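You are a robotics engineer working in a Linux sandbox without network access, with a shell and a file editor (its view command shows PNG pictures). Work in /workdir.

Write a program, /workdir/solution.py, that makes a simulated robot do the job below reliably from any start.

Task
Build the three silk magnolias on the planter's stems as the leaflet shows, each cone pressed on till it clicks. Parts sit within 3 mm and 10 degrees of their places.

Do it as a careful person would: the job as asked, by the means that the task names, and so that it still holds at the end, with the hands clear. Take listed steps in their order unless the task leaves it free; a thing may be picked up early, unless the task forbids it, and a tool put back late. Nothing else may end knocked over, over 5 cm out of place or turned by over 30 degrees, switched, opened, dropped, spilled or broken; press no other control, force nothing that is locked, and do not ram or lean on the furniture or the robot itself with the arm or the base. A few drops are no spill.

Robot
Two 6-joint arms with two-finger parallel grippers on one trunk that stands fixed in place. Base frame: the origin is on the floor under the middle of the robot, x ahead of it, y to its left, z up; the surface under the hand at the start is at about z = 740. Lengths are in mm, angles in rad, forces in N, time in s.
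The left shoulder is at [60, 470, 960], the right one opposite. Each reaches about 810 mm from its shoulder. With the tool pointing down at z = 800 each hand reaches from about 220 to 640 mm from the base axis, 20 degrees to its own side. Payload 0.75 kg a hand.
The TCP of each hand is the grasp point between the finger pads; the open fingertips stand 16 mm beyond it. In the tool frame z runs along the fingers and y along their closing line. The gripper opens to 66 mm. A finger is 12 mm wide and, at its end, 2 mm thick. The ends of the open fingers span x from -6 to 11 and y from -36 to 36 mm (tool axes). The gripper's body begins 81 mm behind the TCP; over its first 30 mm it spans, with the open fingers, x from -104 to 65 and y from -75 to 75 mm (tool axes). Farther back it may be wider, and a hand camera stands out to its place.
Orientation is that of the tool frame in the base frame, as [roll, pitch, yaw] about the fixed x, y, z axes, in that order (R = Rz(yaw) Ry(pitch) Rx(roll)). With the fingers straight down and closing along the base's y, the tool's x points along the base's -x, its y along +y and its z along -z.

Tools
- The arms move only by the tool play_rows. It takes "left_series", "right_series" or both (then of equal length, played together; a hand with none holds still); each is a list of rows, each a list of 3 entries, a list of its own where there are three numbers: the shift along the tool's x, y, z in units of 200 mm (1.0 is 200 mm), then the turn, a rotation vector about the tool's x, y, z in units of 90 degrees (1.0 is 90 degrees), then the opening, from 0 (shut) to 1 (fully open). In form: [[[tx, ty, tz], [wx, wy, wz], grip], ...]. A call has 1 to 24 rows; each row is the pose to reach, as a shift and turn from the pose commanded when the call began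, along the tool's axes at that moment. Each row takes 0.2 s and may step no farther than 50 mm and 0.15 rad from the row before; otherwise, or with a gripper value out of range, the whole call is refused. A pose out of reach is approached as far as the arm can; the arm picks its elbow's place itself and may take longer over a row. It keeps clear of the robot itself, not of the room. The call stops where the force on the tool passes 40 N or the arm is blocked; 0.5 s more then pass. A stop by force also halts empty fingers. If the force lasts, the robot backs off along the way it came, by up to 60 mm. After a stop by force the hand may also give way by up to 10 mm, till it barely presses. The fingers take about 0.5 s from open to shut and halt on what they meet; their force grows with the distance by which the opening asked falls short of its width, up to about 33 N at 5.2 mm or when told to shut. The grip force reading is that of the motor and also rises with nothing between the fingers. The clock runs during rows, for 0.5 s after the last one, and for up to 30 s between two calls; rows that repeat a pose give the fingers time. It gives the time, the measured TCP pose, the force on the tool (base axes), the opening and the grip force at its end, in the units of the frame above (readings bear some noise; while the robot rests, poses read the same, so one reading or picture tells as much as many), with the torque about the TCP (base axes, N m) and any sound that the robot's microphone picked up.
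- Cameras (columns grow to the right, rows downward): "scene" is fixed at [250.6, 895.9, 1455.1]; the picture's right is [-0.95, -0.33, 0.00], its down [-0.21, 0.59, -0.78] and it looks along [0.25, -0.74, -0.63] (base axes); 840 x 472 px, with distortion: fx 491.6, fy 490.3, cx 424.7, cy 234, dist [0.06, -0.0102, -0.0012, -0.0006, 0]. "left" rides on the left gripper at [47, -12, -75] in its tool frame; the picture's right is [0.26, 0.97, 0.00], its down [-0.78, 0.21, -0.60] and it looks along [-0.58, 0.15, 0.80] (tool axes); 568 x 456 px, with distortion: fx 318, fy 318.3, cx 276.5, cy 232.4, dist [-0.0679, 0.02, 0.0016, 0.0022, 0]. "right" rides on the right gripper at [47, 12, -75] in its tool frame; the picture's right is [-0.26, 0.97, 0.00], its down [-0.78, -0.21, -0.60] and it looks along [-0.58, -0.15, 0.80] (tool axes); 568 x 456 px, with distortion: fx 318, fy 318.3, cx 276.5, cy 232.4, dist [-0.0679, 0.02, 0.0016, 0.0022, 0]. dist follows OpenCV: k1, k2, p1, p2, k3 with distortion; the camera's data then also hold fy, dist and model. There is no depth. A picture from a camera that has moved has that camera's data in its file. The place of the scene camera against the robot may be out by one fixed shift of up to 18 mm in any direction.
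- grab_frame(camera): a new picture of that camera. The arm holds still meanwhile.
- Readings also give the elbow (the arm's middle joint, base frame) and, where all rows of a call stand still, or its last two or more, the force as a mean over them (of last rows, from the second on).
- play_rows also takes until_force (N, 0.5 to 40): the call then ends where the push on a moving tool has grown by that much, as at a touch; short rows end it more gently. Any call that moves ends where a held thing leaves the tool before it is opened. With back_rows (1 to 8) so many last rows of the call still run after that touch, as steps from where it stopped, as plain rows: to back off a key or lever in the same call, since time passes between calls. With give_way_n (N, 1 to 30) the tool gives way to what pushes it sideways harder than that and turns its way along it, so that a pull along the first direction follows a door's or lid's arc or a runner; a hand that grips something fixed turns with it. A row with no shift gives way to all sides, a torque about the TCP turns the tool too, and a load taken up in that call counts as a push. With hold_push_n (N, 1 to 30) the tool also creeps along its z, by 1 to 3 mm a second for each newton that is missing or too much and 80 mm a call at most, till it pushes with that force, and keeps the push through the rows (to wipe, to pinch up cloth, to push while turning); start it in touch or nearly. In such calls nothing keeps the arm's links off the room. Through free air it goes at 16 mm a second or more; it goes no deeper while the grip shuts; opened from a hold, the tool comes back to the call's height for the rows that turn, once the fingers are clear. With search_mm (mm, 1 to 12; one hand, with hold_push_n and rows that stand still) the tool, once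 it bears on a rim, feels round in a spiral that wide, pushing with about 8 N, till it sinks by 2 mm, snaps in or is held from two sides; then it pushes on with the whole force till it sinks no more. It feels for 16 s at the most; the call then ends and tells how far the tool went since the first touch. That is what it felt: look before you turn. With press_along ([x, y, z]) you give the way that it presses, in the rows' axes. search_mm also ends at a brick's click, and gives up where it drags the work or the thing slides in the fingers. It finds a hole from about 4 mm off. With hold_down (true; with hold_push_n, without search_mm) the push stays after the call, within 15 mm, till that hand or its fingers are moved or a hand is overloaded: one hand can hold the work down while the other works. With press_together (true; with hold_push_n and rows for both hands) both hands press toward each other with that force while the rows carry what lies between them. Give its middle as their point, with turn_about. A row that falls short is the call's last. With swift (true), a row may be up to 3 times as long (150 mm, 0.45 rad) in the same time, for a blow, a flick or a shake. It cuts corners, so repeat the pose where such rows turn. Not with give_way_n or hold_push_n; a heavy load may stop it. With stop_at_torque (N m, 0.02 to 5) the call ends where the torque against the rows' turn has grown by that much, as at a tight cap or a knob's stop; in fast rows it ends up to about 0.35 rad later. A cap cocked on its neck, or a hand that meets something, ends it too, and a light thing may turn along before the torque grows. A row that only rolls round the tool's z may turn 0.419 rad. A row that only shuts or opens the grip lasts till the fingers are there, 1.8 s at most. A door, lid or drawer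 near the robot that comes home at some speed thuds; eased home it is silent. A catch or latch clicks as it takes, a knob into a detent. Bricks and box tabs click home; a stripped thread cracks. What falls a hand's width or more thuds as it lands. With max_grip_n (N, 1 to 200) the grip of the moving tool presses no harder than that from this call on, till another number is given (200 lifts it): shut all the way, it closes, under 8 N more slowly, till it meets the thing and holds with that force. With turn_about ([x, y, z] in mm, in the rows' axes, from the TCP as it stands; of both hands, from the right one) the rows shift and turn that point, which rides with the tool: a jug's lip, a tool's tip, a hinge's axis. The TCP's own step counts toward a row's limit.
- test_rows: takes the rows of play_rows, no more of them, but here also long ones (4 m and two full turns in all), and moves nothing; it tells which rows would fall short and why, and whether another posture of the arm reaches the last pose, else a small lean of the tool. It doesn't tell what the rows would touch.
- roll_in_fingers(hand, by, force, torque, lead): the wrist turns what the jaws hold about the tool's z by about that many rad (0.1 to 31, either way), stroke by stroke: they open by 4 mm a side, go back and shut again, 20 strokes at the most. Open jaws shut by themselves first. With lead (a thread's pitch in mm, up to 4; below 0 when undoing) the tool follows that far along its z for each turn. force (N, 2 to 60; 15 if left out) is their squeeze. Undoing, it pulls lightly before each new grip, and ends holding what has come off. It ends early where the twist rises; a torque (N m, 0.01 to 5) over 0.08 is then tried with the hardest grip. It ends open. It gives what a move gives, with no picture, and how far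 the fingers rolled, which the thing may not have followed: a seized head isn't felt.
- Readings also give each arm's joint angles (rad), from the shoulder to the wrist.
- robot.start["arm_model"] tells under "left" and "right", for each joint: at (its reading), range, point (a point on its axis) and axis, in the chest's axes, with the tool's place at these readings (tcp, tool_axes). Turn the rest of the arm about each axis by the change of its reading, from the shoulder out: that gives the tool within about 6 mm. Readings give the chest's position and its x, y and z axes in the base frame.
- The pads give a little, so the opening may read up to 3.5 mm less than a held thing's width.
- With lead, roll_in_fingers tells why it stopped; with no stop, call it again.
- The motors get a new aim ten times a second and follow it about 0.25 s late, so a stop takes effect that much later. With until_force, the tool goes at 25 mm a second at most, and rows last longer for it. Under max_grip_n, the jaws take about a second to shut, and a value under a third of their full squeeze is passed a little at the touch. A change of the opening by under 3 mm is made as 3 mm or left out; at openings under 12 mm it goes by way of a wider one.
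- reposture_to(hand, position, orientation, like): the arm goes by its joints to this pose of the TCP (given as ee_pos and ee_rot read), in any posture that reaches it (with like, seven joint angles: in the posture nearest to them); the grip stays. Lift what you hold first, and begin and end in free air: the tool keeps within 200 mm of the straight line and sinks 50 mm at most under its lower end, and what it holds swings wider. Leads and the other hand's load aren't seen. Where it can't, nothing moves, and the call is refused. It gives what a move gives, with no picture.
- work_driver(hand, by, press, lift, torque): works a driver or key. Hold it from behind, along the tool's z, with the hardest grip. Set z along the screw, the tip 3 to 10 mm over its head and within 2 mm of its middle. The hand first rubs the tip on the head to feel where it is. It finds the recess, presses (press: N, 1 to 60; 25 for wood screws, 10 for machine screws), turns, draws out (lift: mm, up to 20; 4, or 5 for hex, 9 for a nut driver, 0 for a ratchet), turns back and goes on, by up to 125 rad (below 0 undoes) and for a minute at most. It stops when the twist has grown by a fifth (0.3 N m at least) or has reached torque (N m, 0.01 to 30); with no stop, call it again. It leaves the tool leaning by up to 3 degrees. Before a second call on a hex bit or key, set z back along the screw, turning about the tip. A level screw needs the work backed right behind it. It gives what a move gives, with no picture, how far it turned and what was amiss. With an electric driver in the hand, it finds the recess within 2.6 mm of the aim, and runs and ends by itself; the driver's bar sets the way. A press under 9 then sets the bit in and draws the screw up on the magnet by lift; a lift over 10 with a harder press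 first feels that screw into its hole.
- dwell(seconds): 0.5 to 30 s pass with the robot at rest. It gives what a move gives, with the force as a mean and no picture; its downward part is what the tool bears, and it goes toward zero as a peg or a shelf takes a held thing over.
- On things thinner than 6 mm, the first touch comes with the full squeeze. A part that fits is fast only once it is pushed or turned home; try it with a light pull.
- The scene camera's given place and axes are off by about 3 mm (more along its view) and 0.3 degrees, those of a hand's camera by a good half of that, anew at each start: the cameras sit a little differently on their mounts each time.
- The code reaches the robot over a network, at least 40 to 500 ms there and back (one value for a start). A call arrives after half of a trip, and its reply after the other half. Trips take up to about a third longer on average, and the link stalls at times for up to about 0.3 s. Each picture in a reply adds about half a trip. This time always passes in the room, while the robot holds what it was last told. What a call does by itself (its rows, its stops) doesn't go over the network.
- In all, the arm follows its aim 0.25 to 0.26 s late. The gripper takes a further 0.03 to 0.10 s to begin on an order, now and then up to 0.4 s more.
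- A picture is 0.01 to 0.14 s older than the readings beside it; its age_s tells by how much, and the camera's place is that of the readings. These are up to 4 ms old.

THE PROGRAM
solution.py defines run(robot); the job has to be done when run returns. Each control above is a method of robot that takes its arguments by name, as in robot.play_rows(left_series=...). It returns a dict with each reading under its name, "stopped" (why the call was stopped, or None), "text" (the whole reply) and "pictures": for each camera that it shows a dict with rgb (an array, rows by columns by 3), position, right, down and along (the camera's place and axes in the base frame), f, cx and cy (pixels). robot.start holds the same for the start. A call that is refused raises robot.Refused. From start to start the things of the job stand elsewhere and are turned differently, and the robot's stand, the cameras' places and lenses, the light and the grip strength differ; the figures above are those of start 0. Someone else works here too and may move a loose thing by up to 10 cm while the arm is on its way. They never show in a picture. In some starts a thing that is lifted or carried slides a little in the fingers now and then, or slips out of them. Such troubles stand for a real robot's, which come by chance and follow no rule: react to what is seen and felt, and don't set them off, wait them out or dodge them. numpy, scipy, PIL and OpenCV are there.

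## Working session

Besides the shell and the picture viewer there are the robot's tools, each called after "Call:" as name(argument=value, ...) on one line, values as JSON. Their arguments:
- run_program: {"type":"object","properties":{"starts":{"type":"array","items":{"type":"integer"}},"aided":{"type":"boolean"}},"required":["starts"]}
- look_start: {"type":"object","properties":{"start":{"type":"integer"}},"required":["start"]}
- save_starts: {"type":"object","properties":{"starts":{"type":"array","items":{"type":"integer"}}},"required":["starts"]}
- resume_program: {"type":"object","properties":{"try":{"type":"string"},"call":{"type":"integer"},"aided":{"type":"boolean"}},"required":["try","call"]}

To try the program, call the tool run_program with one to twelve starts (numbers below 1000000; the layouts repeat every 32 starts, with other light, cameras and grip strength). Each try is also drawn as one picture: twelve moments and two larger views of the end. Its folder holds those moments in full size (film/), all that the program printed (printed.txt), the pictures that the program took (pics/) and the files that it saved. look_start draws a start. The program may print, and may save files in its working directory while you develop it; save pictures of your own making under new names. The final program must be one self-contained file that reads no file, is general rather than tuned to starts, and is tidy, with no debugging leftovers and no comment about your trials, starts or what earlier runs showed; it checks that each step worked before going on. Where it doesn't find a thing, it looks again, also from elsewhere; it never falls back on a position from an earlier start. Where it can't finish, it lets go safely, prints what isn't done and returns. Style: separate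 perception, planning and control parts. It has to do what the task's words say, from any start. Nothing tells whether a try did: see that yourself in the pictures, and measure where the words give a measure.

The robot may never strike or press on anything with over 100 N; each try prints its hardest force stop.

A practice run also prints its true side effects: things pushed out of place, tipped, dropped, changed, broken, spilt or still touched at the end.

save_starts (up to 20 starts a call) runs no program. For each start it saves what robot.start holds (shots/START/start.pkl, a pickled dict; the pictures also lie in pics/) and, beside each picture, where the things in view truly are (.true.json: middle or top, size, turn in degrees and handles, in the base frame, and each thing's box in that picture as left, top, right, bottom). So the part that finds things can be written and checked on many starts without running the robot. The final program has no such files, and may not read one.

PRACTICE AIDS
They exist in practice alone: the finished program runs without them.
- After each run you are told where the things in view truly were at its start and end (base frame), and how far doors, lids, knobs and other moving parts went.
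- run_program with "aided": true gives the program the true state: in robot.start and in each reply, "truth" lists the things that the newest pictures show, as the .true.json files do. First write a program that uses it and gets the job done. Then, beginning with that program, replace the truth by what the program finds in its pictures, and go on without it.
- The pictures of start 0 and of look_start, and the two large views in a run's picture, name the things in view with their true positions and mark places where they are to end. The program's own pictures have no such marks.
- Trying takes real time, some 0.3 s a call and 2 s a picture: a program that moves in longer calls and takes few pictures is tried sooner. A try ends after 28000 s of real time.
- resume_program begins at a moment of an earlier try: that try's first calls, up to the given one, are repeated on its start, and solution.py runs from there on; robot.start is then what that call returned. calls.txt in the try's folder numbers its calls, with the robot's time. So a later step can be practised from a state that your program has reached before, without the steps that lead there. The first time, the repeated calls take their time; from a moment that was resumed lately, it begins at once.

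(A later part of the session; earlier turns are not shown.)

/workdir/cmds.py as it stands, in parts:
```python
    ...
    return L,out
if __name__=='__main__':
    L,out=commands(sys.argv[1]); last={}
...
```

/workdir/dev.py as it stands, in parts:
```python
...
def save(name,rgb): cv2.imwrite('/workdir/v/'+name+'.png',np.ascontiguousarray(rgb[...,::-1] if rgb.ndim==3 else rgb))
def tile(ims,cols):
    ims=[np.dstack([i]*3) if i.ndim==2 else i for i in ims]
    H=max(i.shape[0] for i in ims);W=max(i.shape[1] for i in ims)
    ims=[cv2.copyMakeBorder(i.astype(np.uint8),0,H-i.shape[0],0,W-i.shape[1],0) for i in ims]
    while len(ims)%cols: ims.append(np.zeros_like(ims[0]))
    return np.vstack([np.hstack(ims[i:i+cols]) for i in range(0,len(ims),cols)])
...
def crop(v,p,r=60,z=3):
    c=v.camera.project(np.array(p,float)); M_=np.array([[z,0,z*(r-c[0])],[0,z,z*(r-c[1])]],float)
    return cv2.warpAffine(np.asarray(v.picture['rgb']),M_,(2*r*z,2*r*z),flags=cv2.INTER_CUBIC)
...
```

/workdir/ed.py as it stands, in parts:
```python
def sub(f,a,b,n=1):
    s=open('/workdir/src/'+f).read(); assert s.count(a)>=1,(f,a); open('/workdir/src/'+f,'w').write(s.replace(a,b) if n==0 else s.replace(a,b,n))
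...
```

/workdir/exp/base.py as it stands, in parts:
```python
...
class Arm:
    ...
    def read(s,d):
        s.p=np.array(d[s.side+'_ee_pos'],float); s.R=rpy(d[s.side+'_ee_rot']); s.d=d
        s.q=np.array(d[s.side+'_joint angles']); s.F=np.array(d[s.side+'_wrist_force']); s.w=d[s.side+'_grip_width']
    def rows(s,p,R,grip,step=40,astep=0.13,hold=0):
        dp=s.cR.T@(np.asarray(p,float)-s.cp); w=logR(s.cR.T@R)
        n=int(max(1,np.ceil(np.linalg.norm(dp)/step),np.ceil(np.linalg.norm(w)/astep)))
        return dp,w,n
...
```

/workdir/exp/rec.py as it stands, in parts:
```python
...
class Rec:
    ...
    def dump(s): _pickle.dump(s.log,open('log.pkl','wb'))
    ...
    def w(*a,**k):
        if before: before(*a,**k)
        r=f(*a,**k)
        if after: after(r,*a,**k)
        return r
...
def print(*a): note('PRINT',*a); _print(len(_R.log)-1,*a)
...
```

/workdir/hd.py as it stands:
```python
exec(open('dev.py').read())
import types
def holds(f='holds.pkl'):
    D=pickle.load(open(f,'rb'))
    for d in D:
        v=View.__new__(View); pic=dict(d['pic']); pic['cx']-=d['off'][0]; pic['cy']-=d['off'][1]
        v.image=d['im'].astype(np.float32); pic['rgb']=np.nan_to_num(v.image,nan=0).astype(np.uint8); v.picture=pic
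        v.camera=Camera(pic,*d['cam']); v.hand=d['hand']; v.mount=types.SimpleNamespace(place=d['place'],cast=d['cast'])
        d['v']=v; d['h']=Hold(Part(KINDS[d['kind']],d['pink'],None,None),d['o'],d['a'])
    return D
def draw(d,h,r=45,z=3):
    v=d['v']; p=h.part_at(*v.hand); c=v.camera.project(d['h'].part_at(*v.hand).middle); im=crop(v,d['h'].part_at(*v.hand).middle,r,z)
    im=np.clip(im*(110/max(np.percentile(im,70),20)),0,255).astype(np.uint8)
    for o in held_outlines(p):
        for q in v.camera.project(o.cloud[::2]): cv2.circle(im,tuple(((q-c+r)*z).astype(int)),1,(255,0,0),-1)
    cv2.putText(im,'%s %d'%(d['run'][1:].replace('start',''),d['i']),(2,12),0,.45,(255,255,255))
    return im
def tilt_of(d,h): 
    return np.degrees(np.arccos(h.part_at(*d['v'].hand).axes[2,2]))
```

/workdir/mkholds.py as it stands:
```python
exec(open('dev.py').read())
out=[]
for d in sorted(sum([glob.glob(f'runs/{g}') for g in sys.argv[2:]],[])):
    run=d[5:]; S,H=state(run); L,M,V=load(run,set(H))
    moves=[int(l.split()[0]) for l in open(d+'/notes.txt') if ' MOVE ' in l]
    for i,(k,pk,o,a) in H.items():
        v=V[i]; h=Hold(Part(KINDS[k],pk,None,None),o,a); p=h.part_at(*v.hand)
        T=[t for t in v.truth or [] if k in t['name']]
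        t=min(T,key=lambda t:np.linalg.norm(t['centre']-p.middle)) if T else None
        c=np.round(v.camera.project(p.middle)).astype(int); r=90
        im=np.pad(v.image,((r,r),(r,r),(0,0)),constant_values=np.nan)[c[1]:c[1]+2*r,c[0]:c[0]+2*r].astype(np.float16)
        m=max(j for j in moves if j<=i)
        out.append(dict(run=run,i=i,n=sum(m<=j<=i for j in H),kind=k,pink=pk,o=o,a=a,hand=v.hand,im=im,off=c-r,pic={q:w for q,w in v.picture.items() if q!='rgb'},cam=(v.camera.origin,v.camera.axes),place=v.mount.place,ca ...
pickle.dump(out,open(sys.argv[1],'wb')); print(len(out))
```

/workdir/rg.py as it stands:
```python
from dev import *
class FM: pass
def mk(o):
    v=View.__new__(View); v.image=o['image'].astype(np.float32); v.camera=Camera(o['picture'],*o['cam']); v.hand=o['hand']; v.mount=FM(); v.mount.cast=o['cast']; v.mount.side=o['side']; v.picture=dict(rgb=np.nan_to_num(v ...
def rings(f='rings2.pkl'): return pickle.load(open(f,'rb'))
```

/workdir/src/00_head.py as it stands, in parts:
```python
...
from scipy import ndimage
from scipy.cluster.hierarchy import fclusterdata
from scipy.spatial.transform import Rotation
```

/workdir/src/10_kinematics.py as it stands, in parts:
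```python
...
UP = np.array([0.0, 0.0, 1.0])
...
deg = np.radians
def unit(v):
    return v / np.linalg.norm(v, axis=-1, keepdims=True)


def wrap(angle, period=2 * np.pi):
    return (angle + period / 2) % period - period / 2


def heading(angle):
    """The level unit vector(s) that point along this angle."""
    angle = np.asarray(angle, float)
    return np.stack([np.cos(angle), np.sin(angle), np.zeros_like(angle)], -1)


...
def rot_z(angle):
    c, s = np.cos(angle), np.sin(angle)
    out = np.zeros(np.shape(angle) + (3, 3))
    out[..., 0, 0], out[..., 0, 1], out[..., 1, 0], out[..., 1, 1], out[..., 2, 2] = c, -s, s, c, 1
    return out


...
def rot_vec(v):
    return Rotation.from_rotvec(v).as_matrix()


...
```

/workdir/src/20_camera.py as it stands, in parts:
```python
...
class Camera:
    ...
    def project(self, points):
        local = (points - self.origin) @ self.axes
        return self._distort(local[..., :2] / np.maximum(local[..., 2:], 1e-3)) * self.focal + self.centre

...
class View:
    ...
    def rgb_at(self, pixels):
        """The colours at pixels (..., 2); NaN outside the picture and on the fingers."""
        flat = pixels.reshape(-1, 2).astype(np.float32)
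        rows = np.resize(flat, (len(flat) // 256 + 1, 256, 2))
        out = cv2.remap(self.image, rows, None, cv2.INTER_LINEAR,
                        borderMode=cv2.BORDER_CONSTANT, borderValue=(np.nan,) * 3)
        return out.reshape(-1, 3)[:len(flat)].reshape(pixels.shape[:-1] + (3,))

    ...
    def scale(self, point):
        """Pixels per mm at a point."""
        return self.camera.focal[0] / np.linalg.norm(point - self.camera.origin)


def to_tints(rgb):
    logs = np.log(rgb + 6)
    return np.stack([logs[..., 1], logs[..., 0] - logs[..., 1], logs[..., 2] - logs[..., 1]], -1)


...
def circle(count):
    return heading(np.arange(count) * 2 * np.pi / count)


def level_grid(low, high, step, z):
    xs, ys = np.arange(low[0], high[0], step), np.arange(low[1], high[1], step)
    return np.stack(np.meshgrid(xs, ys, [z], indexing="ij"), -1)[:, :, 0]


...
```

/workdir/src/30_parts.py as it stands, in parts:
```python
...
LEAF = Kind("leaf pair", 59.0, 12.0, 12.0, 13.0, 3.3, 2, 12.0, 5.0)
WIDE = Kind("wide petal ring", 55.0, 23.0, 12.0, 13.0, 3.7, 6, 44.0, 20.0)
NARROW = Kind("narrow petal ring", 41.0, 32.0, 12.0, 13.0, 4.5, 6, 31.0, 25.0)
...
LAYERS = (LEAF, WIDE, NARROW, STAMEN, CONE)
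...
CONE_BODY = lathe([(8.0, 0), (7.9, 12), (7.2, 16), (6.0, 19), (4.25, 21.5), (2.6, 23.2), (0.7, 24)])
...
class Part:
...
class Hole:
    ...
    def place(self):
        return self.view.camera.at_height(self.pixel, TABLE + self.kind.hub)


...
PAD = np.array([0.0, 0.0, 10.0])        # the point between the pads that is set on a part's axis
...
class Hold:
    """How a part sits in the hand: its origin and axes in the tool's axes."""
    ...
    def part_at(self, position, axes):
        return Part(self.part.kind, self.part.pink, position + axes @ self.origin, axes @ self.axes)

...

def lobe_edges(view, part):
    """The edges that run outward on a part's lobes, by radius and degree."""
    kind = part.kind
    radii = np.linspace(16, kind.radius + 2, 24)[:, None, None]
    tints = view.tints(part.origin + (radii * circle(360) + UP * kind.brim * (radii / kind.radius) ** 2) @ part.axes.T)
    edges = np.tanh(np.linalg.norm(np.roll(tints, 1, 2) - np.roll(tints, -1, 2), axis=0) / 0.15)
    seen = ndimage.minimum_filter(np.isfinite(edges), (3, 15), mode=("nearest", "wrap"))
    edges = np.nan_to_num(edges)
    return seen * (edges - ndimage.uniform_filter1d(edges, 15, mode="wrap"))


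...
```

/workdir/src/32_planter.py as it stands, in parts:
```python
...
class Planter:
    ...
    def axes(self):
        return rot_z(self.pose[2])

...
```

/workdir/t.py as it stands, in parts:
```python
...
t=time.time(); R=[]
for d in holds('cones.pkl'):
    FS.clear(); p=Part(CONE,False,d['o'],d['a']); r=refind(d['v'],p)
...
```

View /workdir/v/a.png

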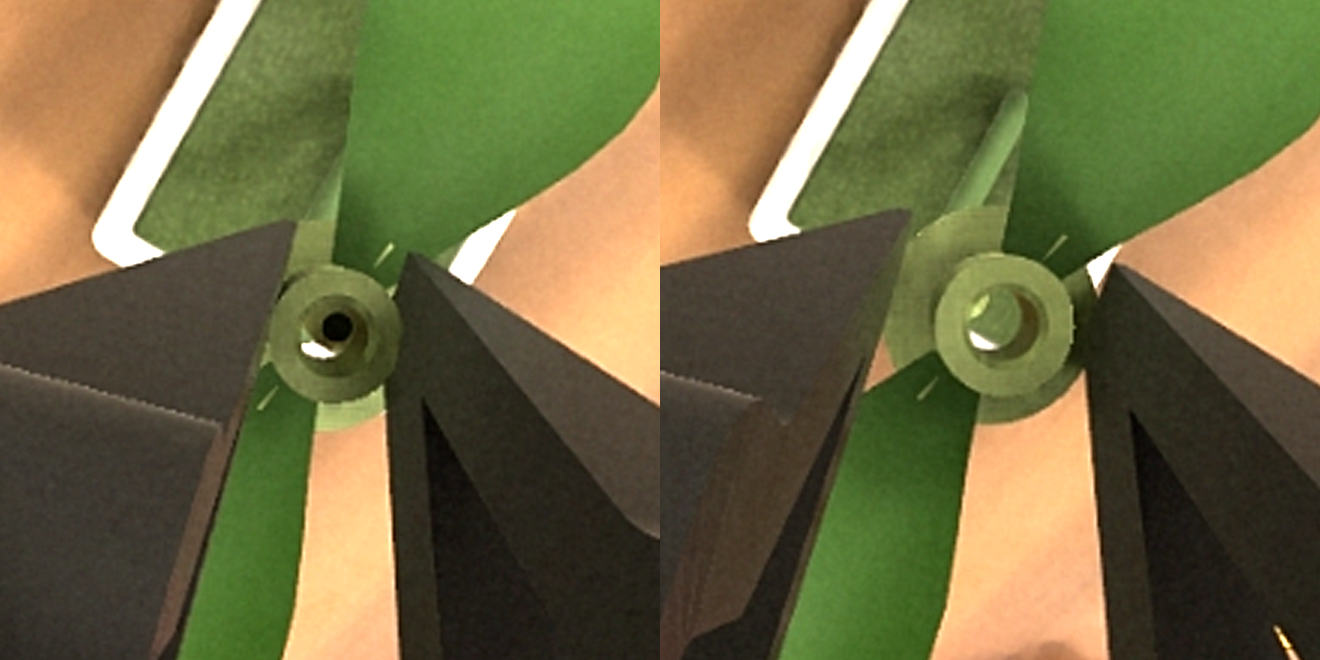

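```bash
cd /workdir && export OMP_NUM_THREADS=1 OPENBLAS_NUM_THREADS=1; cat ed.py src/00_head.py; cat src/40_scene.py; cat > e1.py <<'E'
from ed import *
sub('00_head.py','from scipy.cluster.hierarchy import fclusterdata\n','from scipy.cluster.hierarchy import fclusterdata\nfrom scipy.interpolate import CubicSpline\n')
s=open('src/30_parts.py').read()
i=s.index('def lobe_edges')
s=s[:i]+'''# The rims of the lobes, which alternate round a part: (degrees, radius, height) from the tip down one side.
RIMS = {
    LEAF: ([(0, 59, 5), (14, 52.5, 6), (22.9, 41.7, 6.7), (25.6, 31, 4.7), (26, 18, 3)],) * 2,
    WIDE: ([(0, 55.7, 21.5), (14, 53.6, 19), (28, 47.3, 15)],
           [(0, 52.7, 23), (14, 51, 20.5), (28, 45.7, 17), (38, 36.6, 12), (43, 26, 8)]),
    NARROW: ([(0, 40.8, 29.5), (14, 39.1, 26), (28, 34.4, 18.5)],
             [(0, 38.4, 31.3), (14, 37, 28.3), (28, 33, 22), (40, 28.2, 15), (47, 21.5, 8.7)]),
}


@cache
def rim_points(kind):
    """Pairs (2, n, 3) of close points along the rims of a part's lobes."""
    pairs = []
    for lobe in range(kind.lobes):
        half = np.array(RIMS[kind][lobe % 2], float)
        knots = np.r_[half[:0:-1] * [-1, 1, 1], half]
        along = np.linspace(0, len(knots) - 1, 24 * len(knots) // kind.lobes) + [[0.0], [0.02]]
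        angle, radius, height = np.moveaxis(CubicSpline(np.arange(len(knots)), knots)(along), -1, 0)[..., None]
        pairs.append(heading(deg(angle[..., 0] + 360 * lobe / kind.lobes)) * radius + UP * height)
    return np.concatenate(pairs, 1)


def match_rims(view, part):
    """How far a part's lobes are turned from its x, going by the edges in a close picture, which show
    even on petals of the same colour; and by how much that turn matches better than any other."""
    period = 2 * np.pi / part.kind.lobes
    yaws = np.arange(0, min(2 * period, np.pi), deg(1))
    pixels = view.camera.project(part.origin + rim_points(part.kind)[:, None] @ (part.axes @ rot_z(yaws)).mT)
    across = unit(pixels[1] - pixels[0]) @ [[0, -1.3], [1.3, 0]]
    scores = []
    for shift in product(np.arange(-3, 4) * 0.8 * view.scale(part.origin), repeat=2):
        inside, outside = (to_tints(view.rgb_at(pixels[0] + shift + way)) for way in (across, -across))
        edges = np.tanh(np.linalg.norm(inside - outside, axis=-1) / 0.1)
        scores.append((np.nansum(edges, 1) + 8) / (np.isfinite(edges).sum(1) + 20))
    scores = ndimage.gaussian_filter1d(np.max(scores, 0), 0.7, mode="wrap")
    best = yaws[np.argmax(scores)]
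    return wrap(best, period), scores.max() - scores[abs(wrap(yaws - best, period)) > deg(9)].max()
'''
s=s.replace('(part.axes @ rot_z(yaws)).mT','np.swapaxes(part.axes @ rot_z(yaws), 1, 2)')
s=s.replace('''    pixels = view.camera.project(part.origin + rim_points(part.kind)[:, None] @ np.swapaxes(part.axes @ rot_z(yaws), 1, 2))
''','''    points = rim_points(part.kind)[:, None] @ np.swapaxes(part.axes @ rot_z(yaws), 1, 2)
    pixels = view.camera.project(part.origin + points)
''')
open('src/30_parts.py','w').write(s)
E
python3 e1.py; cat > t4.py <<'E'
from rg import *
import re
A=[o for o in rings() if o['where']=='pin']; rng=np.random.default_rng(0)
for k in (LEAF,WIDE,NARROW):
    R=[o for o in A if o['name']==k.name]; res=[];neg=[]
    for o in R:
        v=mk(o); pad=o['hand'][0]+o['hand'][1]@PAD
        p=Part(k,o['pink'],np.r_[pad[:2] if 0 else o['top'][:2]+rng.normal(0,.7,2),o['top'][2]-12],rot_z(deg(o['t']['yaw'])))
        res.append([*match_rims(v,p),o['share']])
        if abs(res[-1][0])>deg(3) or res[-1][1]<0.06: print('  ',o['run'],o['i'],'%.0f %.2f share %.2f'%(np.degrees(res[-1][0]),res[-1][1],o['share']),o['t']['centre'],(o['top']-pad).round())
        if k is not NARROW: neg.append(match_rims(v,Part(LAYERS[LAYERS.index(k)+1],False,p.origin+UP*12,p.axes))[1])
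        else: neg.append(0)
    res=np.array(res); print(k.name,len(R),'err',np.percentile(abs(np.degrees(res[:,0])),[50,90,100]),'margin',np.percentile(res[:,1],[0,10,25,50]),'neg next',np.percentile(neg,[50,90,100]))
E
python3 t4.py
```

```text
def sub(f,a,b,n=1):
    s=open('/workdir/src/'+f).read(); assert s.count(a)>=1,(f,a); open('/workdir/src/'+f,'w').write(s.replace(a,b) if n==0 else s.replace(a,b,n))
def between(f,a,b,new):
    s=open('/workdir/src/'+f).read(); i=s.index(a); j=s.index(b,i) if b else len(s); open('/workdir/src/'+f,'w').write(s[:i]+new+s[j:])
"""Builds the three silk magnolias on the planter's stems.

Lengths are in mm and angles in rad, in the robot's base frame.
"""
from collections import Counter
from dataclasses import dataclass, field, replace
from functools import cache, cached_property
from itertools import permutations, product

import cv2
import numpy as np
from scipy import ndimage
from scipy.cluster.hierarchy import fclusterdata
from scipy.spatial.transform import Rotation



# =============================================================================
# Perception: the whole scene
# =============================================================================

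class Ground:
    """Where the table is bare, and how high whatever else there is may stand."""

    STEP = 5.0
    CLUTTER = 25.0      # the height granted to unknown things
    SLOPE = 2.5         # of the leaflet, which leans back from its lower edge

    def __init__(self):
        self.grid = level_grid(WORK_LOW, WORK_HIGH, self.STEP, TABLE)
        self.wood = np.zeros(self.grid.shape[:2], bool)
        self.known = self.wood.copy()
        self.unseen = np.ones(self.wood.shape)      # how much a place wants another look
        self._derive()

    def add_view(self, view, planter):
        tints, eye = view.tints(self.grid), view.camera.origin
        self.wood |= ndimage.binary_opening(is_wood(tints) & (unit(eye - self.grid)[..., 2] > 0.45), np.ones((4, 4)))
        self.unseen[np.isfinite(tints[0]) & good_sight(eye, self.grid) & planter.shows(eye, self.grid)] *= 0.35
        self._derive()

    def doubt(self, place, radius, weight):
        """Asks for another look round a place."""
        near = np.linalg.norm((self.grid - place)[..., :2], axis=-1) < radius
        self.unseen[near] = np.maximum(self.unseen[near], weight)

    def wanted_points(self):
        """Points all over the table, and how much each wants another look."""
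        on_table = (ndimage.distance_transform_edt(~self.wood) * self.STEP < 55) & (self.height < TABLE + 100)
        weights = cv2.blur(self.unseen * np.where(on_table, 1.0, 0.02), (5, 5))
        return self.grid[2::5, 2::5].reshape(-1, 3), weights[2::5, 2::5].ravel()

    def add_blocks(self, blocks):
        """Notes that the table is hidden by known things only round these blocks."""
        self.known |= nearest_block(self.grid, blocks) < 15
        self._derive()

    def _derive(self):
        foreign = ndimage.binary_opening(np.pad(~(self.wood | self.known), 3, "edge"), np.ones((3, 3)))
        foreign = foreign[3:-3, 3:-3]
        self.level = ~foreign & ndimage.binary_fill_holes(ndimage.binary_closing(self.wood, np.ones((3, 3))))
        flanked = (self.wood.cumsum(1) > 0) & (self.wood[:, ::-1].cumsum(1)[:, ::-1] > 0)
        behind = foreign & (flanked | ~self.wood.any(1, keepdims=True)) & (self.grid[..., 0] > 640)
        behind[-1] = True
        labels, _ = ndimage.label(ndimage.binary_opening(np.pad(behind, 6, "edge"), np.ones((7, 7)))[6:-6, 6:-6])
        leaflet = np.isin(labels, labels[-1][labels[-1] > 0])
        rise = self.SLOPE * self.STEP * np.cumsum(leaflet, axis=0)
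        self.height = TABLE + ndimage.maximum_filter(np.maximum(self.CLUTTER * foreign, rise), 3)

    def cells(self, points):
        index = np.round((points[..., :2] - WORK_LOW) / self.STEP).astype(int)
        return tuple(np.moveaxis(np.clip(index, 0, np.array(self.wood.shape) - 1), -1, 0))


def block_distance(x, y, block):
    """Level distances to an upright block with round corners, which is given as
    (x, y, yaw, half length, half width, corner radius, top)."""
    at_x, at_y, yaw, length, width, radius, _ = map(float, block)
    dx, dy, c, s = x - at_x, y - at_y, float(np.cos(yaw)), float(np.sin(yaw))
    along, across = np.maximum(abs(dx * c + dy * s) - length, 0), np.maximum(abs(dy * c - dx * s) - width, 0)
    return np.sqrt(along ** 2 + across ** 2) - radius


def nearest_block(points, blocks):
    """Level distances from points to the nearest of some blocks."""
    x, y = (points[..., k].astype(np.float32) for k in range(2))
    return np.min([block_distance(x, y, block) for block in blocks], axis=0)


def part_block(part):
    radius = {LEAF: 16.5, CONE: 8.0}.get(part.kind, part.kind.radius)
    top = part.middle[2] + 12 if part.kind is CONE else part.origin[2] + part.kind.height
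    return (*part.middle[:2], part.yaw, part.kind.radius - radius, 0.0, radius, top)


def box_block(pose):
    return (*pose, *Planter.BOX[:2], 0.0, TABLE + Planter.BOX[2])


def planter_blocks(planter, without_stem=None):
    """The box, the stems and, with a margin as a touch would spin them, the parts on the stems."""
    blocks = [box_block(planter.pose)]
    for stem in STEMS:
        if stem:
            bend = planter.collar(stem) - 22 * stem * planter.axes[:, 0]
            blocks.append((*bend[:2], planter.pose[2], 22.0, 0.0, 4.0, TABLE + 95))
        if stem != without_stem:
            blocks.append((*planter.tip(stem)[:2], 0.0, 0.0, 0.0, 8.0, planter.tip(stem)[2]))
            blocks.extend(np.add(part_block(part), [0, 0, 0, 0, 0, 6, 4]) for part in planter.parts(stem))
    return blocks


@dataclass
class Scene:
    """Where everything is, as far as the pictures have shown."""
    planter: Planter = None
    loose: list = field(default_factory=list)       # the parts that lie about
    ground: Ground = field(default_factory=Ground)

    def blocks(self, without_part=None, without_stem=None):
        return ([part_block(part) for part in self.loose if part is not without_part]
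                + (planter_blocks(self.planter, without_stem) if self.planter else []))

    def missing(self):
        """How many parts of each sort are still wanted and not known to lie anywhere."""
        return (Counter(part.sort for stem in STEMS for part in self.planter.wanted(stem))
                - Counter(part.sort for part in self.loose))

    def forget(self, part):
        self.loose.remove(part)
        self.ground.doubt(part.middle, 130, 10.0)

    def forget_gone(self, view, but=None):
        """Forgets the parts at whose places a picture shows the bare table."""
        for part in list(self.loose):
            if part is not but and good_sight(view.camera.origin, part.middle) and is_gone(view, part):
                self.forget(part)

    def note_parts(self, seen):
        """Brings the list of loose parts up to date with the parts that have just been seen."""
        def distance(a, b):
            return np.linalg.norm(a.middle - b.middle)

        for part in seen:
            twins = [old for old in self.loose if distance(old, part) < 12]
            stale = [old for old in self.loose if old.sort == part.sort and distance(old, part) < 130
                     and all(distance(old, other) >= 12 for other in seen)]
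            if twins:
                if twins[0].sort == part.sort:
                    twins[0].origin, twins[0].axes = part.origin, part.axes
            elif self.missing()[part.sort]:
                self.loose.append(part)
            elif stale:
                self.loose[self.loose.index(min(stale, key=lambda old: distance(old, part)))] = part
        self.ground.add_blocks(self.blocks())
   019_start30 116 1 0.02 share 0.47 [526.0, 130.0, 936.0] [ -3.  -2. -26.]
   019_start5 156 0 0.01 share 0.45 [366.0, 63.0, 940.0] [ -3.   1. -28.]
leaf pair 55 err [0. 1. 1.] margin [0.01 0.16 0.25 0.3 ] neg next [0.02 0.04 0.07]
   019_start30 210 3 0.04 share 0.57 [527.0, 132.0, 866.0] [  1.  -1. -58.]
   019_start30 222 2 0.02 share 0.60 [526.0, 132.0, 866.0] [  1.   0. -58.]
   019_start30 232 -7 0.02 share 0.59 [526.0, 132.0, 866.0] [  1.   0. -58.]
wide petal ring 59 err [0. 1. 7.] margin [0.02 0.26 0.3  0.34] neg next [0.02 0.05 0.08]
   017_start1 273 0 0.05 share 0.62 [485.0, -77.0, 895.0] [ 0. -2.  0.]
   019_start30 369 1 0.04 share 0.52 [524.0, 131.0, 883.0] [  2.  -4. -49.]
   019_start5 338 -8 0.02 share 0.50 [369.0, 62.0, 895.0] [ -3.  -3. -50.]
narrow petal ring 69 err [1. 1. 8.] margin [0.02 0.11 0.15 0.18] neg next [0. 0. 0.]
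```

```bash
cd /workdir && export OMP_NUM_THREADS=1 OPENBLAS_NUM_THREADS=1; python3 mkholds.py holds.pkl '01[6-9]_*' && cat > t5.py <<'E'
exec(open('hd.py').read())
from scipy.optimize import minimize
def fit_cone_hold(view, hold, prior=(4,1.5,0.25,0.2), W=1.0):
    eye=view.mount.place; away=unit((PAD-eye)*[1,0,1]); up=np.cross([0,1,0],away)
    plane=level_grid((-22,-13),(22.1,13.1),0.5,0.0).reshape(-1,3)[:,:2]
    points=PAD+plane@[up,[0,1,0]]
    tints=view.tints(view.hand[0]+points@view.hand[1].T)
    green=np.nan_to_num(np.tanh((-0.02-tints[1])/0.05))
    votes=np.where(abs(plane[:,1])<5.5,green,np.maximum(green,-0.15))
    normals=circle(24)[:,:2]; reach=plane@normals.T
    def moved(v):
        swing=rot_vec(v[2]*np.array([0,1,0])+v[3]*np.array([0,0,1])); mid=(hold.origin+hold.top)/2
        return Hold(hold.part, mid+v[0]*up+[0,v[1],0]+swing@(hold.origin-mid), swing@hold.axes, True)
    def cover(v):
        h=moved(v); rays=h.origin+CONE_BODY@h.axes.T-eye
        flat=(eye+rays*((PAD-eye)@away/(rays@away))[:,None]-PAD)@np.array([up,[0,1,0]]).T
        return np.clip(0.5+((flat@normals.T).max(0)-reach).min(1)/0.8,0,1)
    def cost(s): return -cover(s*prior)@votes/4+W*(s**2).sum()
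    best=min((np.array([u,0,0,0.]) for u in np.arange(-2,2.1,.5)),key=cost)
    r=minimize(cost,best,method='Nelder-Mead',options=dict(initial_simplex=best+np.r_[np.zeros((1,4)),0.4*np.eye(4)],xatol=0.02,fatol=0.05))
    c=cover(r.x*prior); return moved(r.x*prior), r.x*prior, c@np.maximum(votes,0)/c.sum()
if __name__=='__main__':
    D=[d for d in holds() if d['kind']=='cone']; pickle.dump([{k:w for k,w in d.items() if k not in 'vh'} for d in D],open('cones.pkl','wb')); first=None; ims=[]; rows=[]
    for d in D:
        if d['n']==1: first=d['h']
        t0=time.time(); h,x,share=fit_cone_hold(d['v'],first); p=h.part_at(*d['v'].hand); p0=first.part_at(*d['v'].hand)
        tl=np.degrees(np.arccos(p.axes[2,2])); tl0=np.degrees(np.arccos(p0.axes[2,2]))
        rows.append([d['n'],tl,tl0,d['t']['tilt'],share,*x]); 
        if abs(tl-d['t']['tilt'])>7 or abs(tl0-d['t']['tilt'])>7 or share<.6:
            v=d['v']; c=p0.middle; im=crop(v,c,52,2); im=np.clip(im*(110/max(np.percentile(im,70),20)),0,255).astype(np.uint8)
            px=(v.camera.project(p.origin+CONE_BODY@p.axes.T)-v.camera.project(c)+52)*2
            cv2.polylines(im,[cv2.convexHull(px.astype(np.int32))],True,(255,0,0),1); cv2.putText(im,'%.0f %.0f T%d %.2f'%(tl0,tl,d['t']['tilt'],share),(2,12),0,.45,(255,255,255)); ims.append(im)
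    R=np.array(rows); print(len(R),time.time()-t0)
    for m in (R[:,2]>45,R[:,2]<45): print('fit err',np.percentile(R[m,1]-R[m,3],[5,25,50,75,95]),'prior err',np.percentile(R[m,2]-R[m,3],[5,25,50,75,95]),'share',np.percentile(R[m,4],[0,5,50]),'x',np.median(R[m,5:],0),R[m,5:].std(0))
    print(len(ims)); save('a',tile(ims[:48],8))
E
python3 t5.py
```

```text
724
161 0.05217385292053223
fit err [-17.74  -6.34  -3.49   0.52   5.19] prior err [-1.05 -0.34 -0.1   0.17  5.41] share [0.59 0.67 0.82] x [-0.85  0.34  0.07 -0.01] [1.74 0.54 0.13 0.08]
fit err [ 0.92  2.92  5.84  9.92 13.68] prior err [-11.65  -2.36  -1.49  -0.71  -0.33] share [0.61 0.64 0.73] x [-0.03  0.44 -0.04  0.04] [1.84 0.54 0.11 0.19]
68
```

View /workdir/v/a.png

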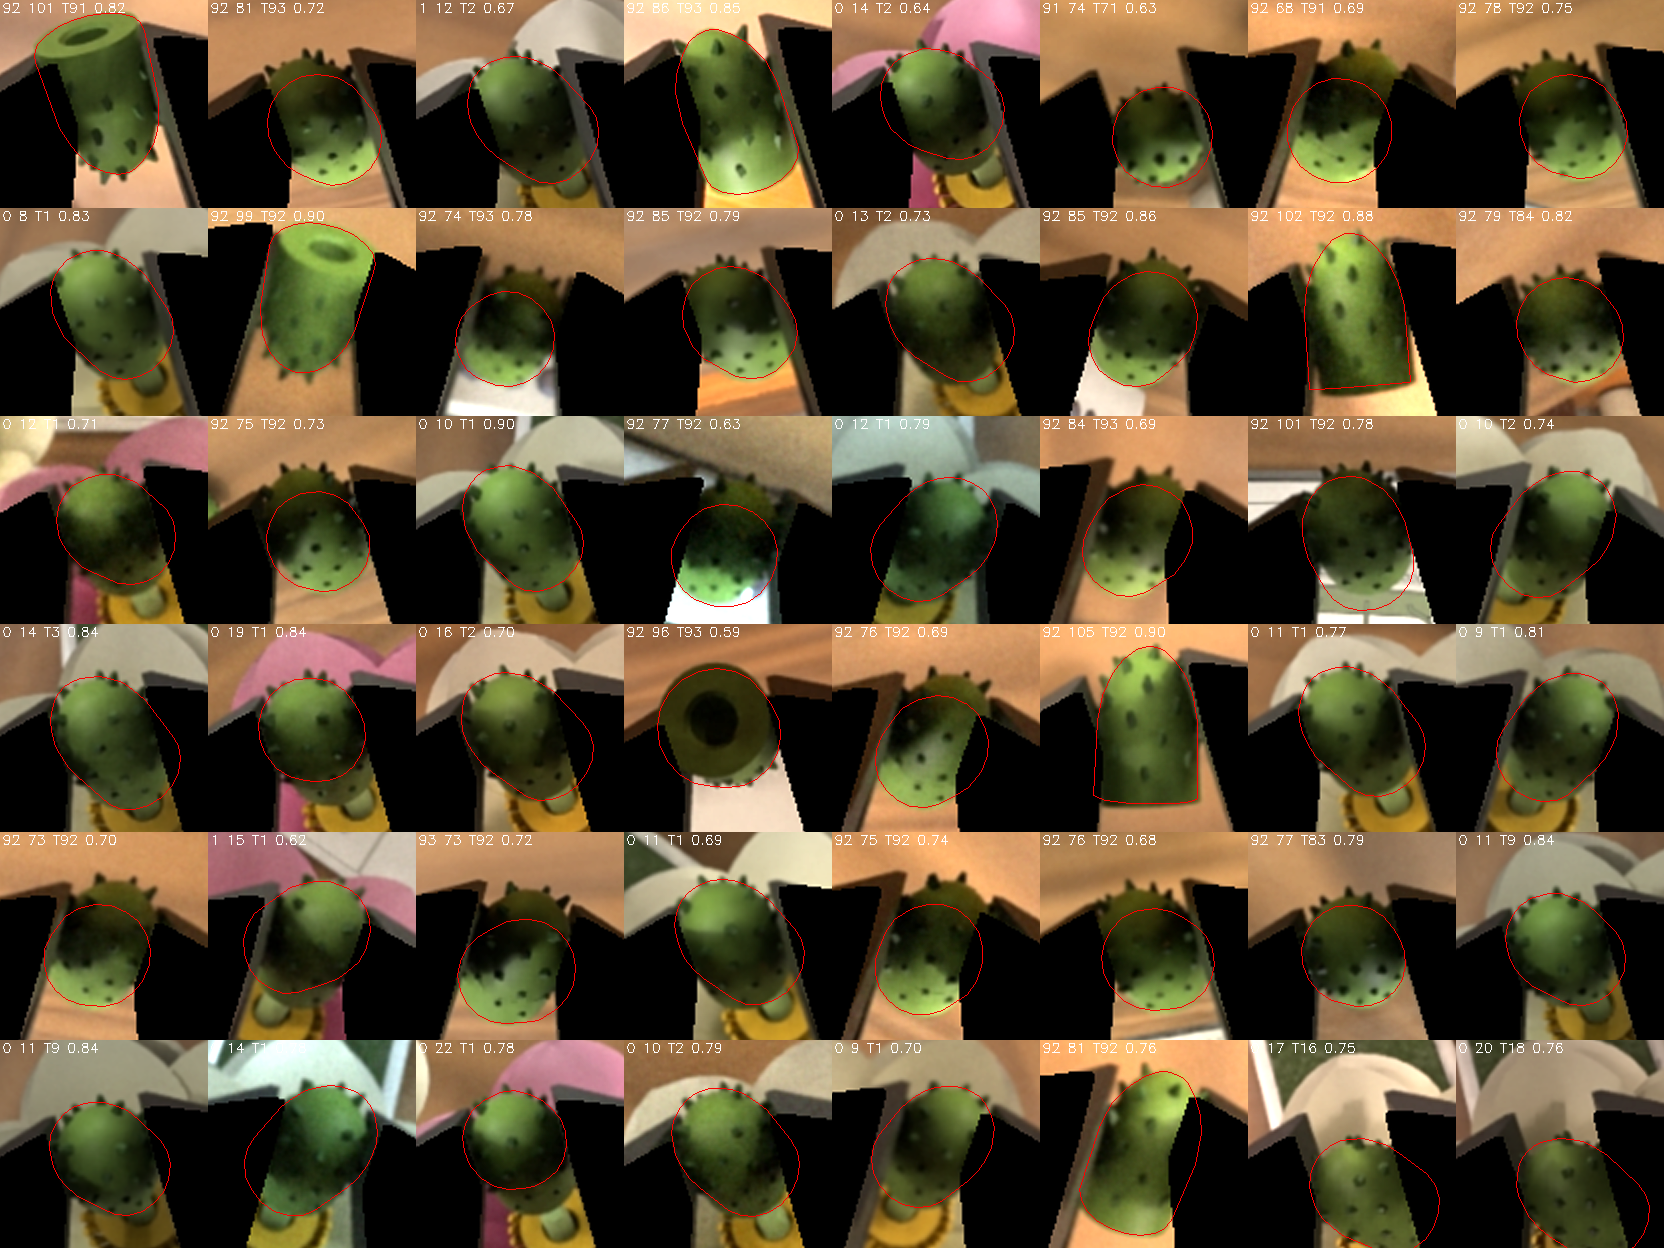

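```bash
cd /workdir && export OMP_NUM_THREADS=1 OPENBLAS_NUM_THREADS=1; cat > t6.py <<'E'
exec(open('hd.py').read())
D=holds('cones.pkl'); X=[];Y=[];K=[]
for k,d in enumerate(D):
    if d['n']==1: first=d['h']
    v=d['v']; p0=first.part_at(*v.hand); tl0=np.degrees(np.arccos(p0.axes[2,2]))
    if abs(tl0-d['t']['tilt'])>3 or d['n']>2: continue
    eye=v.mount.place; away=unit((PAD-eye)*[1,0,1]); up=np.cross([0,1,0],away)
    plane=level_grid((-20,-5),(20.1,5.1),0.5,0.0).reshape(-1,3)[:,:2]; t=v.tints(v.hand[0]+(PAD+plane@[up,[0,1,0]])@v.hand[1].T)
    rays=first.origin+CONE_BODY@first.axes.T-eye; flat=(eye+rays*((PAD-eye)@away/(rays@away))[:,None]-PAD)@np.array([up,[0,1,0]]).T
    n=circle(24)[:,:2]; dist=((flat@n.T).max(0)-plane@n.T).min(1); ok=np.isfinite(t[0])
    ref=np.nanpercentile(t[0][dist>1],80); m=ok&(((dist>1.5)&(dist<5))|(dist<-3))
    X.append((t-[[ref],[0],[0]]).T[m]); Y.append(dist[m]>0)
X=np.concatenate(X);Y=np.concatenate(Y); print(X.shape,Y.mean())
def hist(i,j,ri,rj):
    a=np.histogram2d(X[Y,i],X[Y,j],100,[ri,rj])[0]; b=np.histogram2d(X[~Y,i],X[~Y,j],100,[ri,rj])[0]
    f=lambda h:np.clip(np.log1p(h)*45,0,255)
    return cv2.resize(np.dstack([f(b),f(a),0*a]).astype(np.uint8),None,fx=4,fy=4,interpolation=0)
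save('a',tile([hist(0,1,(-2.5,2),(-1,1.5)),hist(2,1,(-2,.5),(-1,1.5)),hist(0,2,(-2.5,2),(-2,.5))],3))
from scipy.optimize import minimize
def lin(w): return X@w[:3]+w[3]
r=minimize(lambda w:np.logaddexp(0,-(2*Y-1)*lin(w)).mean(),np.zeros(4)); print(r.x,((lin(r.x)>0)!=Y).mean())
def two(w): return np.minimum(X@w[:3]+w[3],X@w[4:7]+w[7])
r=minimize(lambda w:np.logaddexp(0,-(2*Y-1)*two(w)).mean(),np.r_[-3,-5,-3,-1,0,-10,0,2.]); print(r.x,((two(r.x)>0)!=Y).mean())
E
python3 t6.py
```

```text
(141540, 3) 0.43561537374593756
[ -2.19 -30.29  -6.21  -3.96] 0.013134096368517733
[ -3.3  -23.45 -18.61   1.62  -2.19 -30.3   -6.21  -3.95] 0.01314116150911403
```

View /workdir/v/a.png

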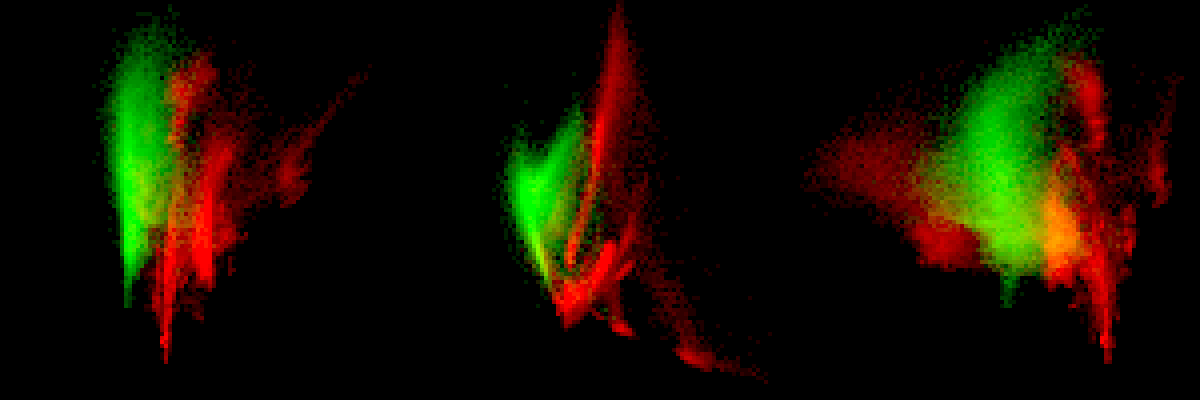

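```bash
cd /workdir && export OMP_NUM_THREADS=1 OPENBLAS_NUM_THREADS=1; python3 - <<'E'
s=open('t5.py').read()
s=s.replace("green=np.nan_to_num(np.tanh((-0.02-tints[1])/0.05))","green=np.nan_to_num(np.tanh((2.4-np.tensordot([1.1,15,3.1],tints,1))))")
s=s.replace("prior=(4,1.5,0.25,0.2), W=1.0","prior=(4,0.7,0.2,0.07), W=2.0")
s=s.replace("D=[d for d in holds() if d['kind']=='cone']; pickle.dump([{k:w for k,w in d.items() if k not in 'vh'} for d in D],open('cones.pkl','wb'))","D=holds('cones.pkl')")
s=s.replace("save('a',tile(ims[:48],8))","save('a',tile(ims[:32],8))")
open('t5.py','w').write(s)
E
python3 t5.py
```

```text
161 0.06015205383300781
fit err [-7.37 -4.6  -3.04  1.12  4.1 ] prior err [-1.05 -0.34 -0.1   0.17  5.41] share [0.67 0.7  0.82] x [-0.54  0.23  0.06 -0.  ] [1.26 0.25 0.08 0.02]
fit err [-5.71 -0.3   0.51  1.61  3.76] prior err [-11.65  -2.36  -1.49  -0.71  -0.33] share [0.69 0.73 0.81] x [-0.34  0.17  0.02  0.  ] [1.74 0.3  0.06 0.03]
22
```

View /workdir/v/a.png

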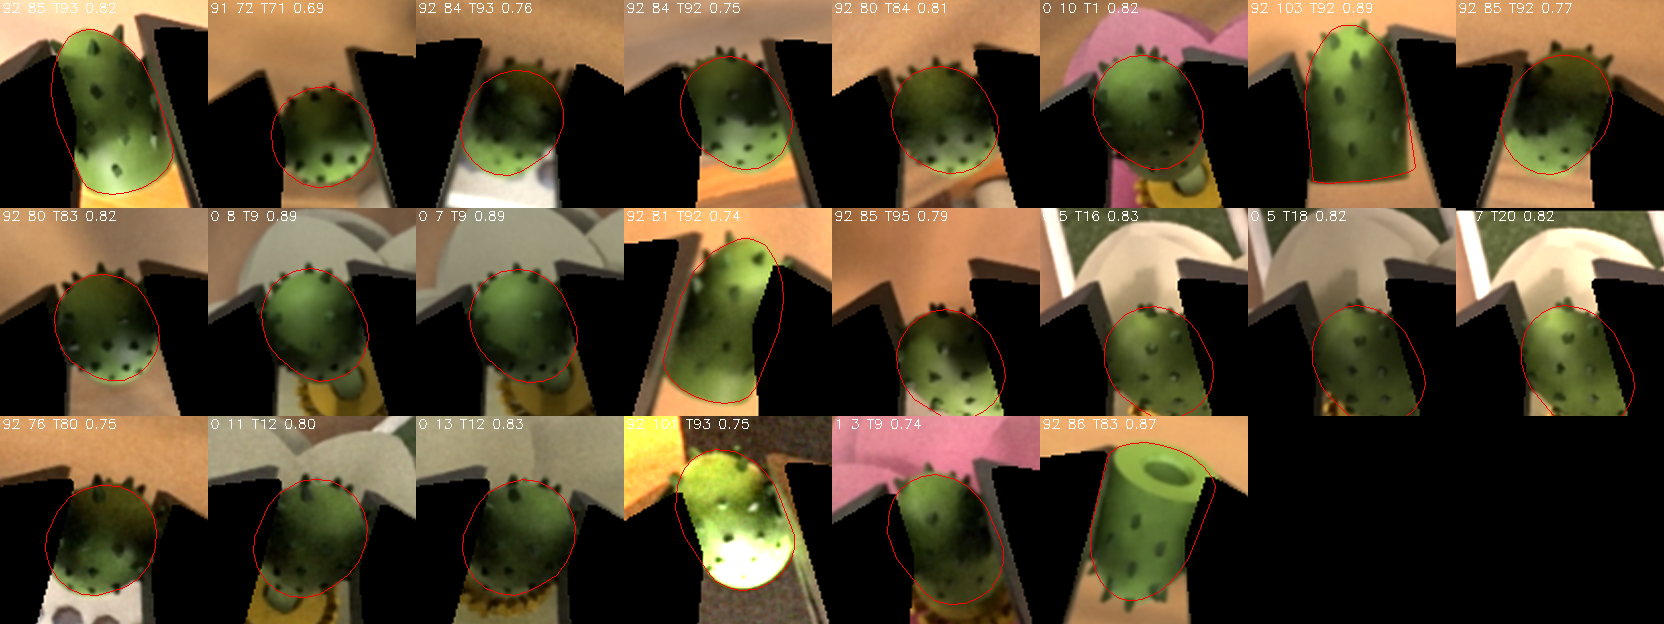

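```bash
cd /workdir && export OMP_NUM_THREADS=1 OPENBLAS_NUM_THREADS=1; cat > t7.py <<'E'
exec(open('t5.py').read().split("if __name__")[0])
import re
D=holds('cones.pkl'); rows=[]
for d in D:
    if d['n']==1: first=d['h']
    if d['n']!=2 or d['t']['tilt']>45: continue
    notes=[l for l in open(f"runs/{d['run']}/notes.txt") if l[0].isdigit() and int(l.split()[0])>=d['i']]
    end=next(k for k,l in enumerate(notes+[' MOVE ']) if ' MOVE ' in l); seg=notes[:end]
    if not any('snap' in l for l in seg): continue
    nh=sum(' hold' in l for l in seg)
    if nh>1: continue
    num=lambda s:np.array([float(x) for x in re.findall(r'-?\d+\.?\d*',s)])
    ent=[l for l in seg if 'entered' in l][0]; e=num(ent.split('entered')[1].split(']')[0])
    hl=[l for l in seg if ' hold' in l][0]; dm=num(hl.split('array(')[1].split(')')[0])
    R=d['v'].hand[1]; used=d['h'].origin+dm; true=used-R.T@(e*[1,1,0])
    fwd=unit(R[:,2]*[1,1,0]); side=np.cross(UP,fwd)
    row=[]
    for o in (used,first.origin,fit_cone_hold(d['v'],first)[0].origin,fit_cone_hold(d['v'],first,(4,0.3,0.15,0.03),3.0)[0].origin): w=R@(o-true); row+=[w@fwd,w@side*(1 if d['v'].mount.place[1]>0 else -1)]
    rows.append(row)
rows=np.array(rows); print(len(rows)); print('mean',rows.mean(0)); print('std ',rows.std(0)); print('max ',abs(rows).max(0))
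E
python3 t7.py
```

```text
44
mean [-0.04 -0.05  0.38 -0.01  0.41 -0.19  0.37 -0.04]
std  [0.45 0.47 0.82 0.61 0.77 0.53 0.7  0.58]
max  [1.75 1.09 1.84 1.67 2.95 1.7  2.72 1.67]
```

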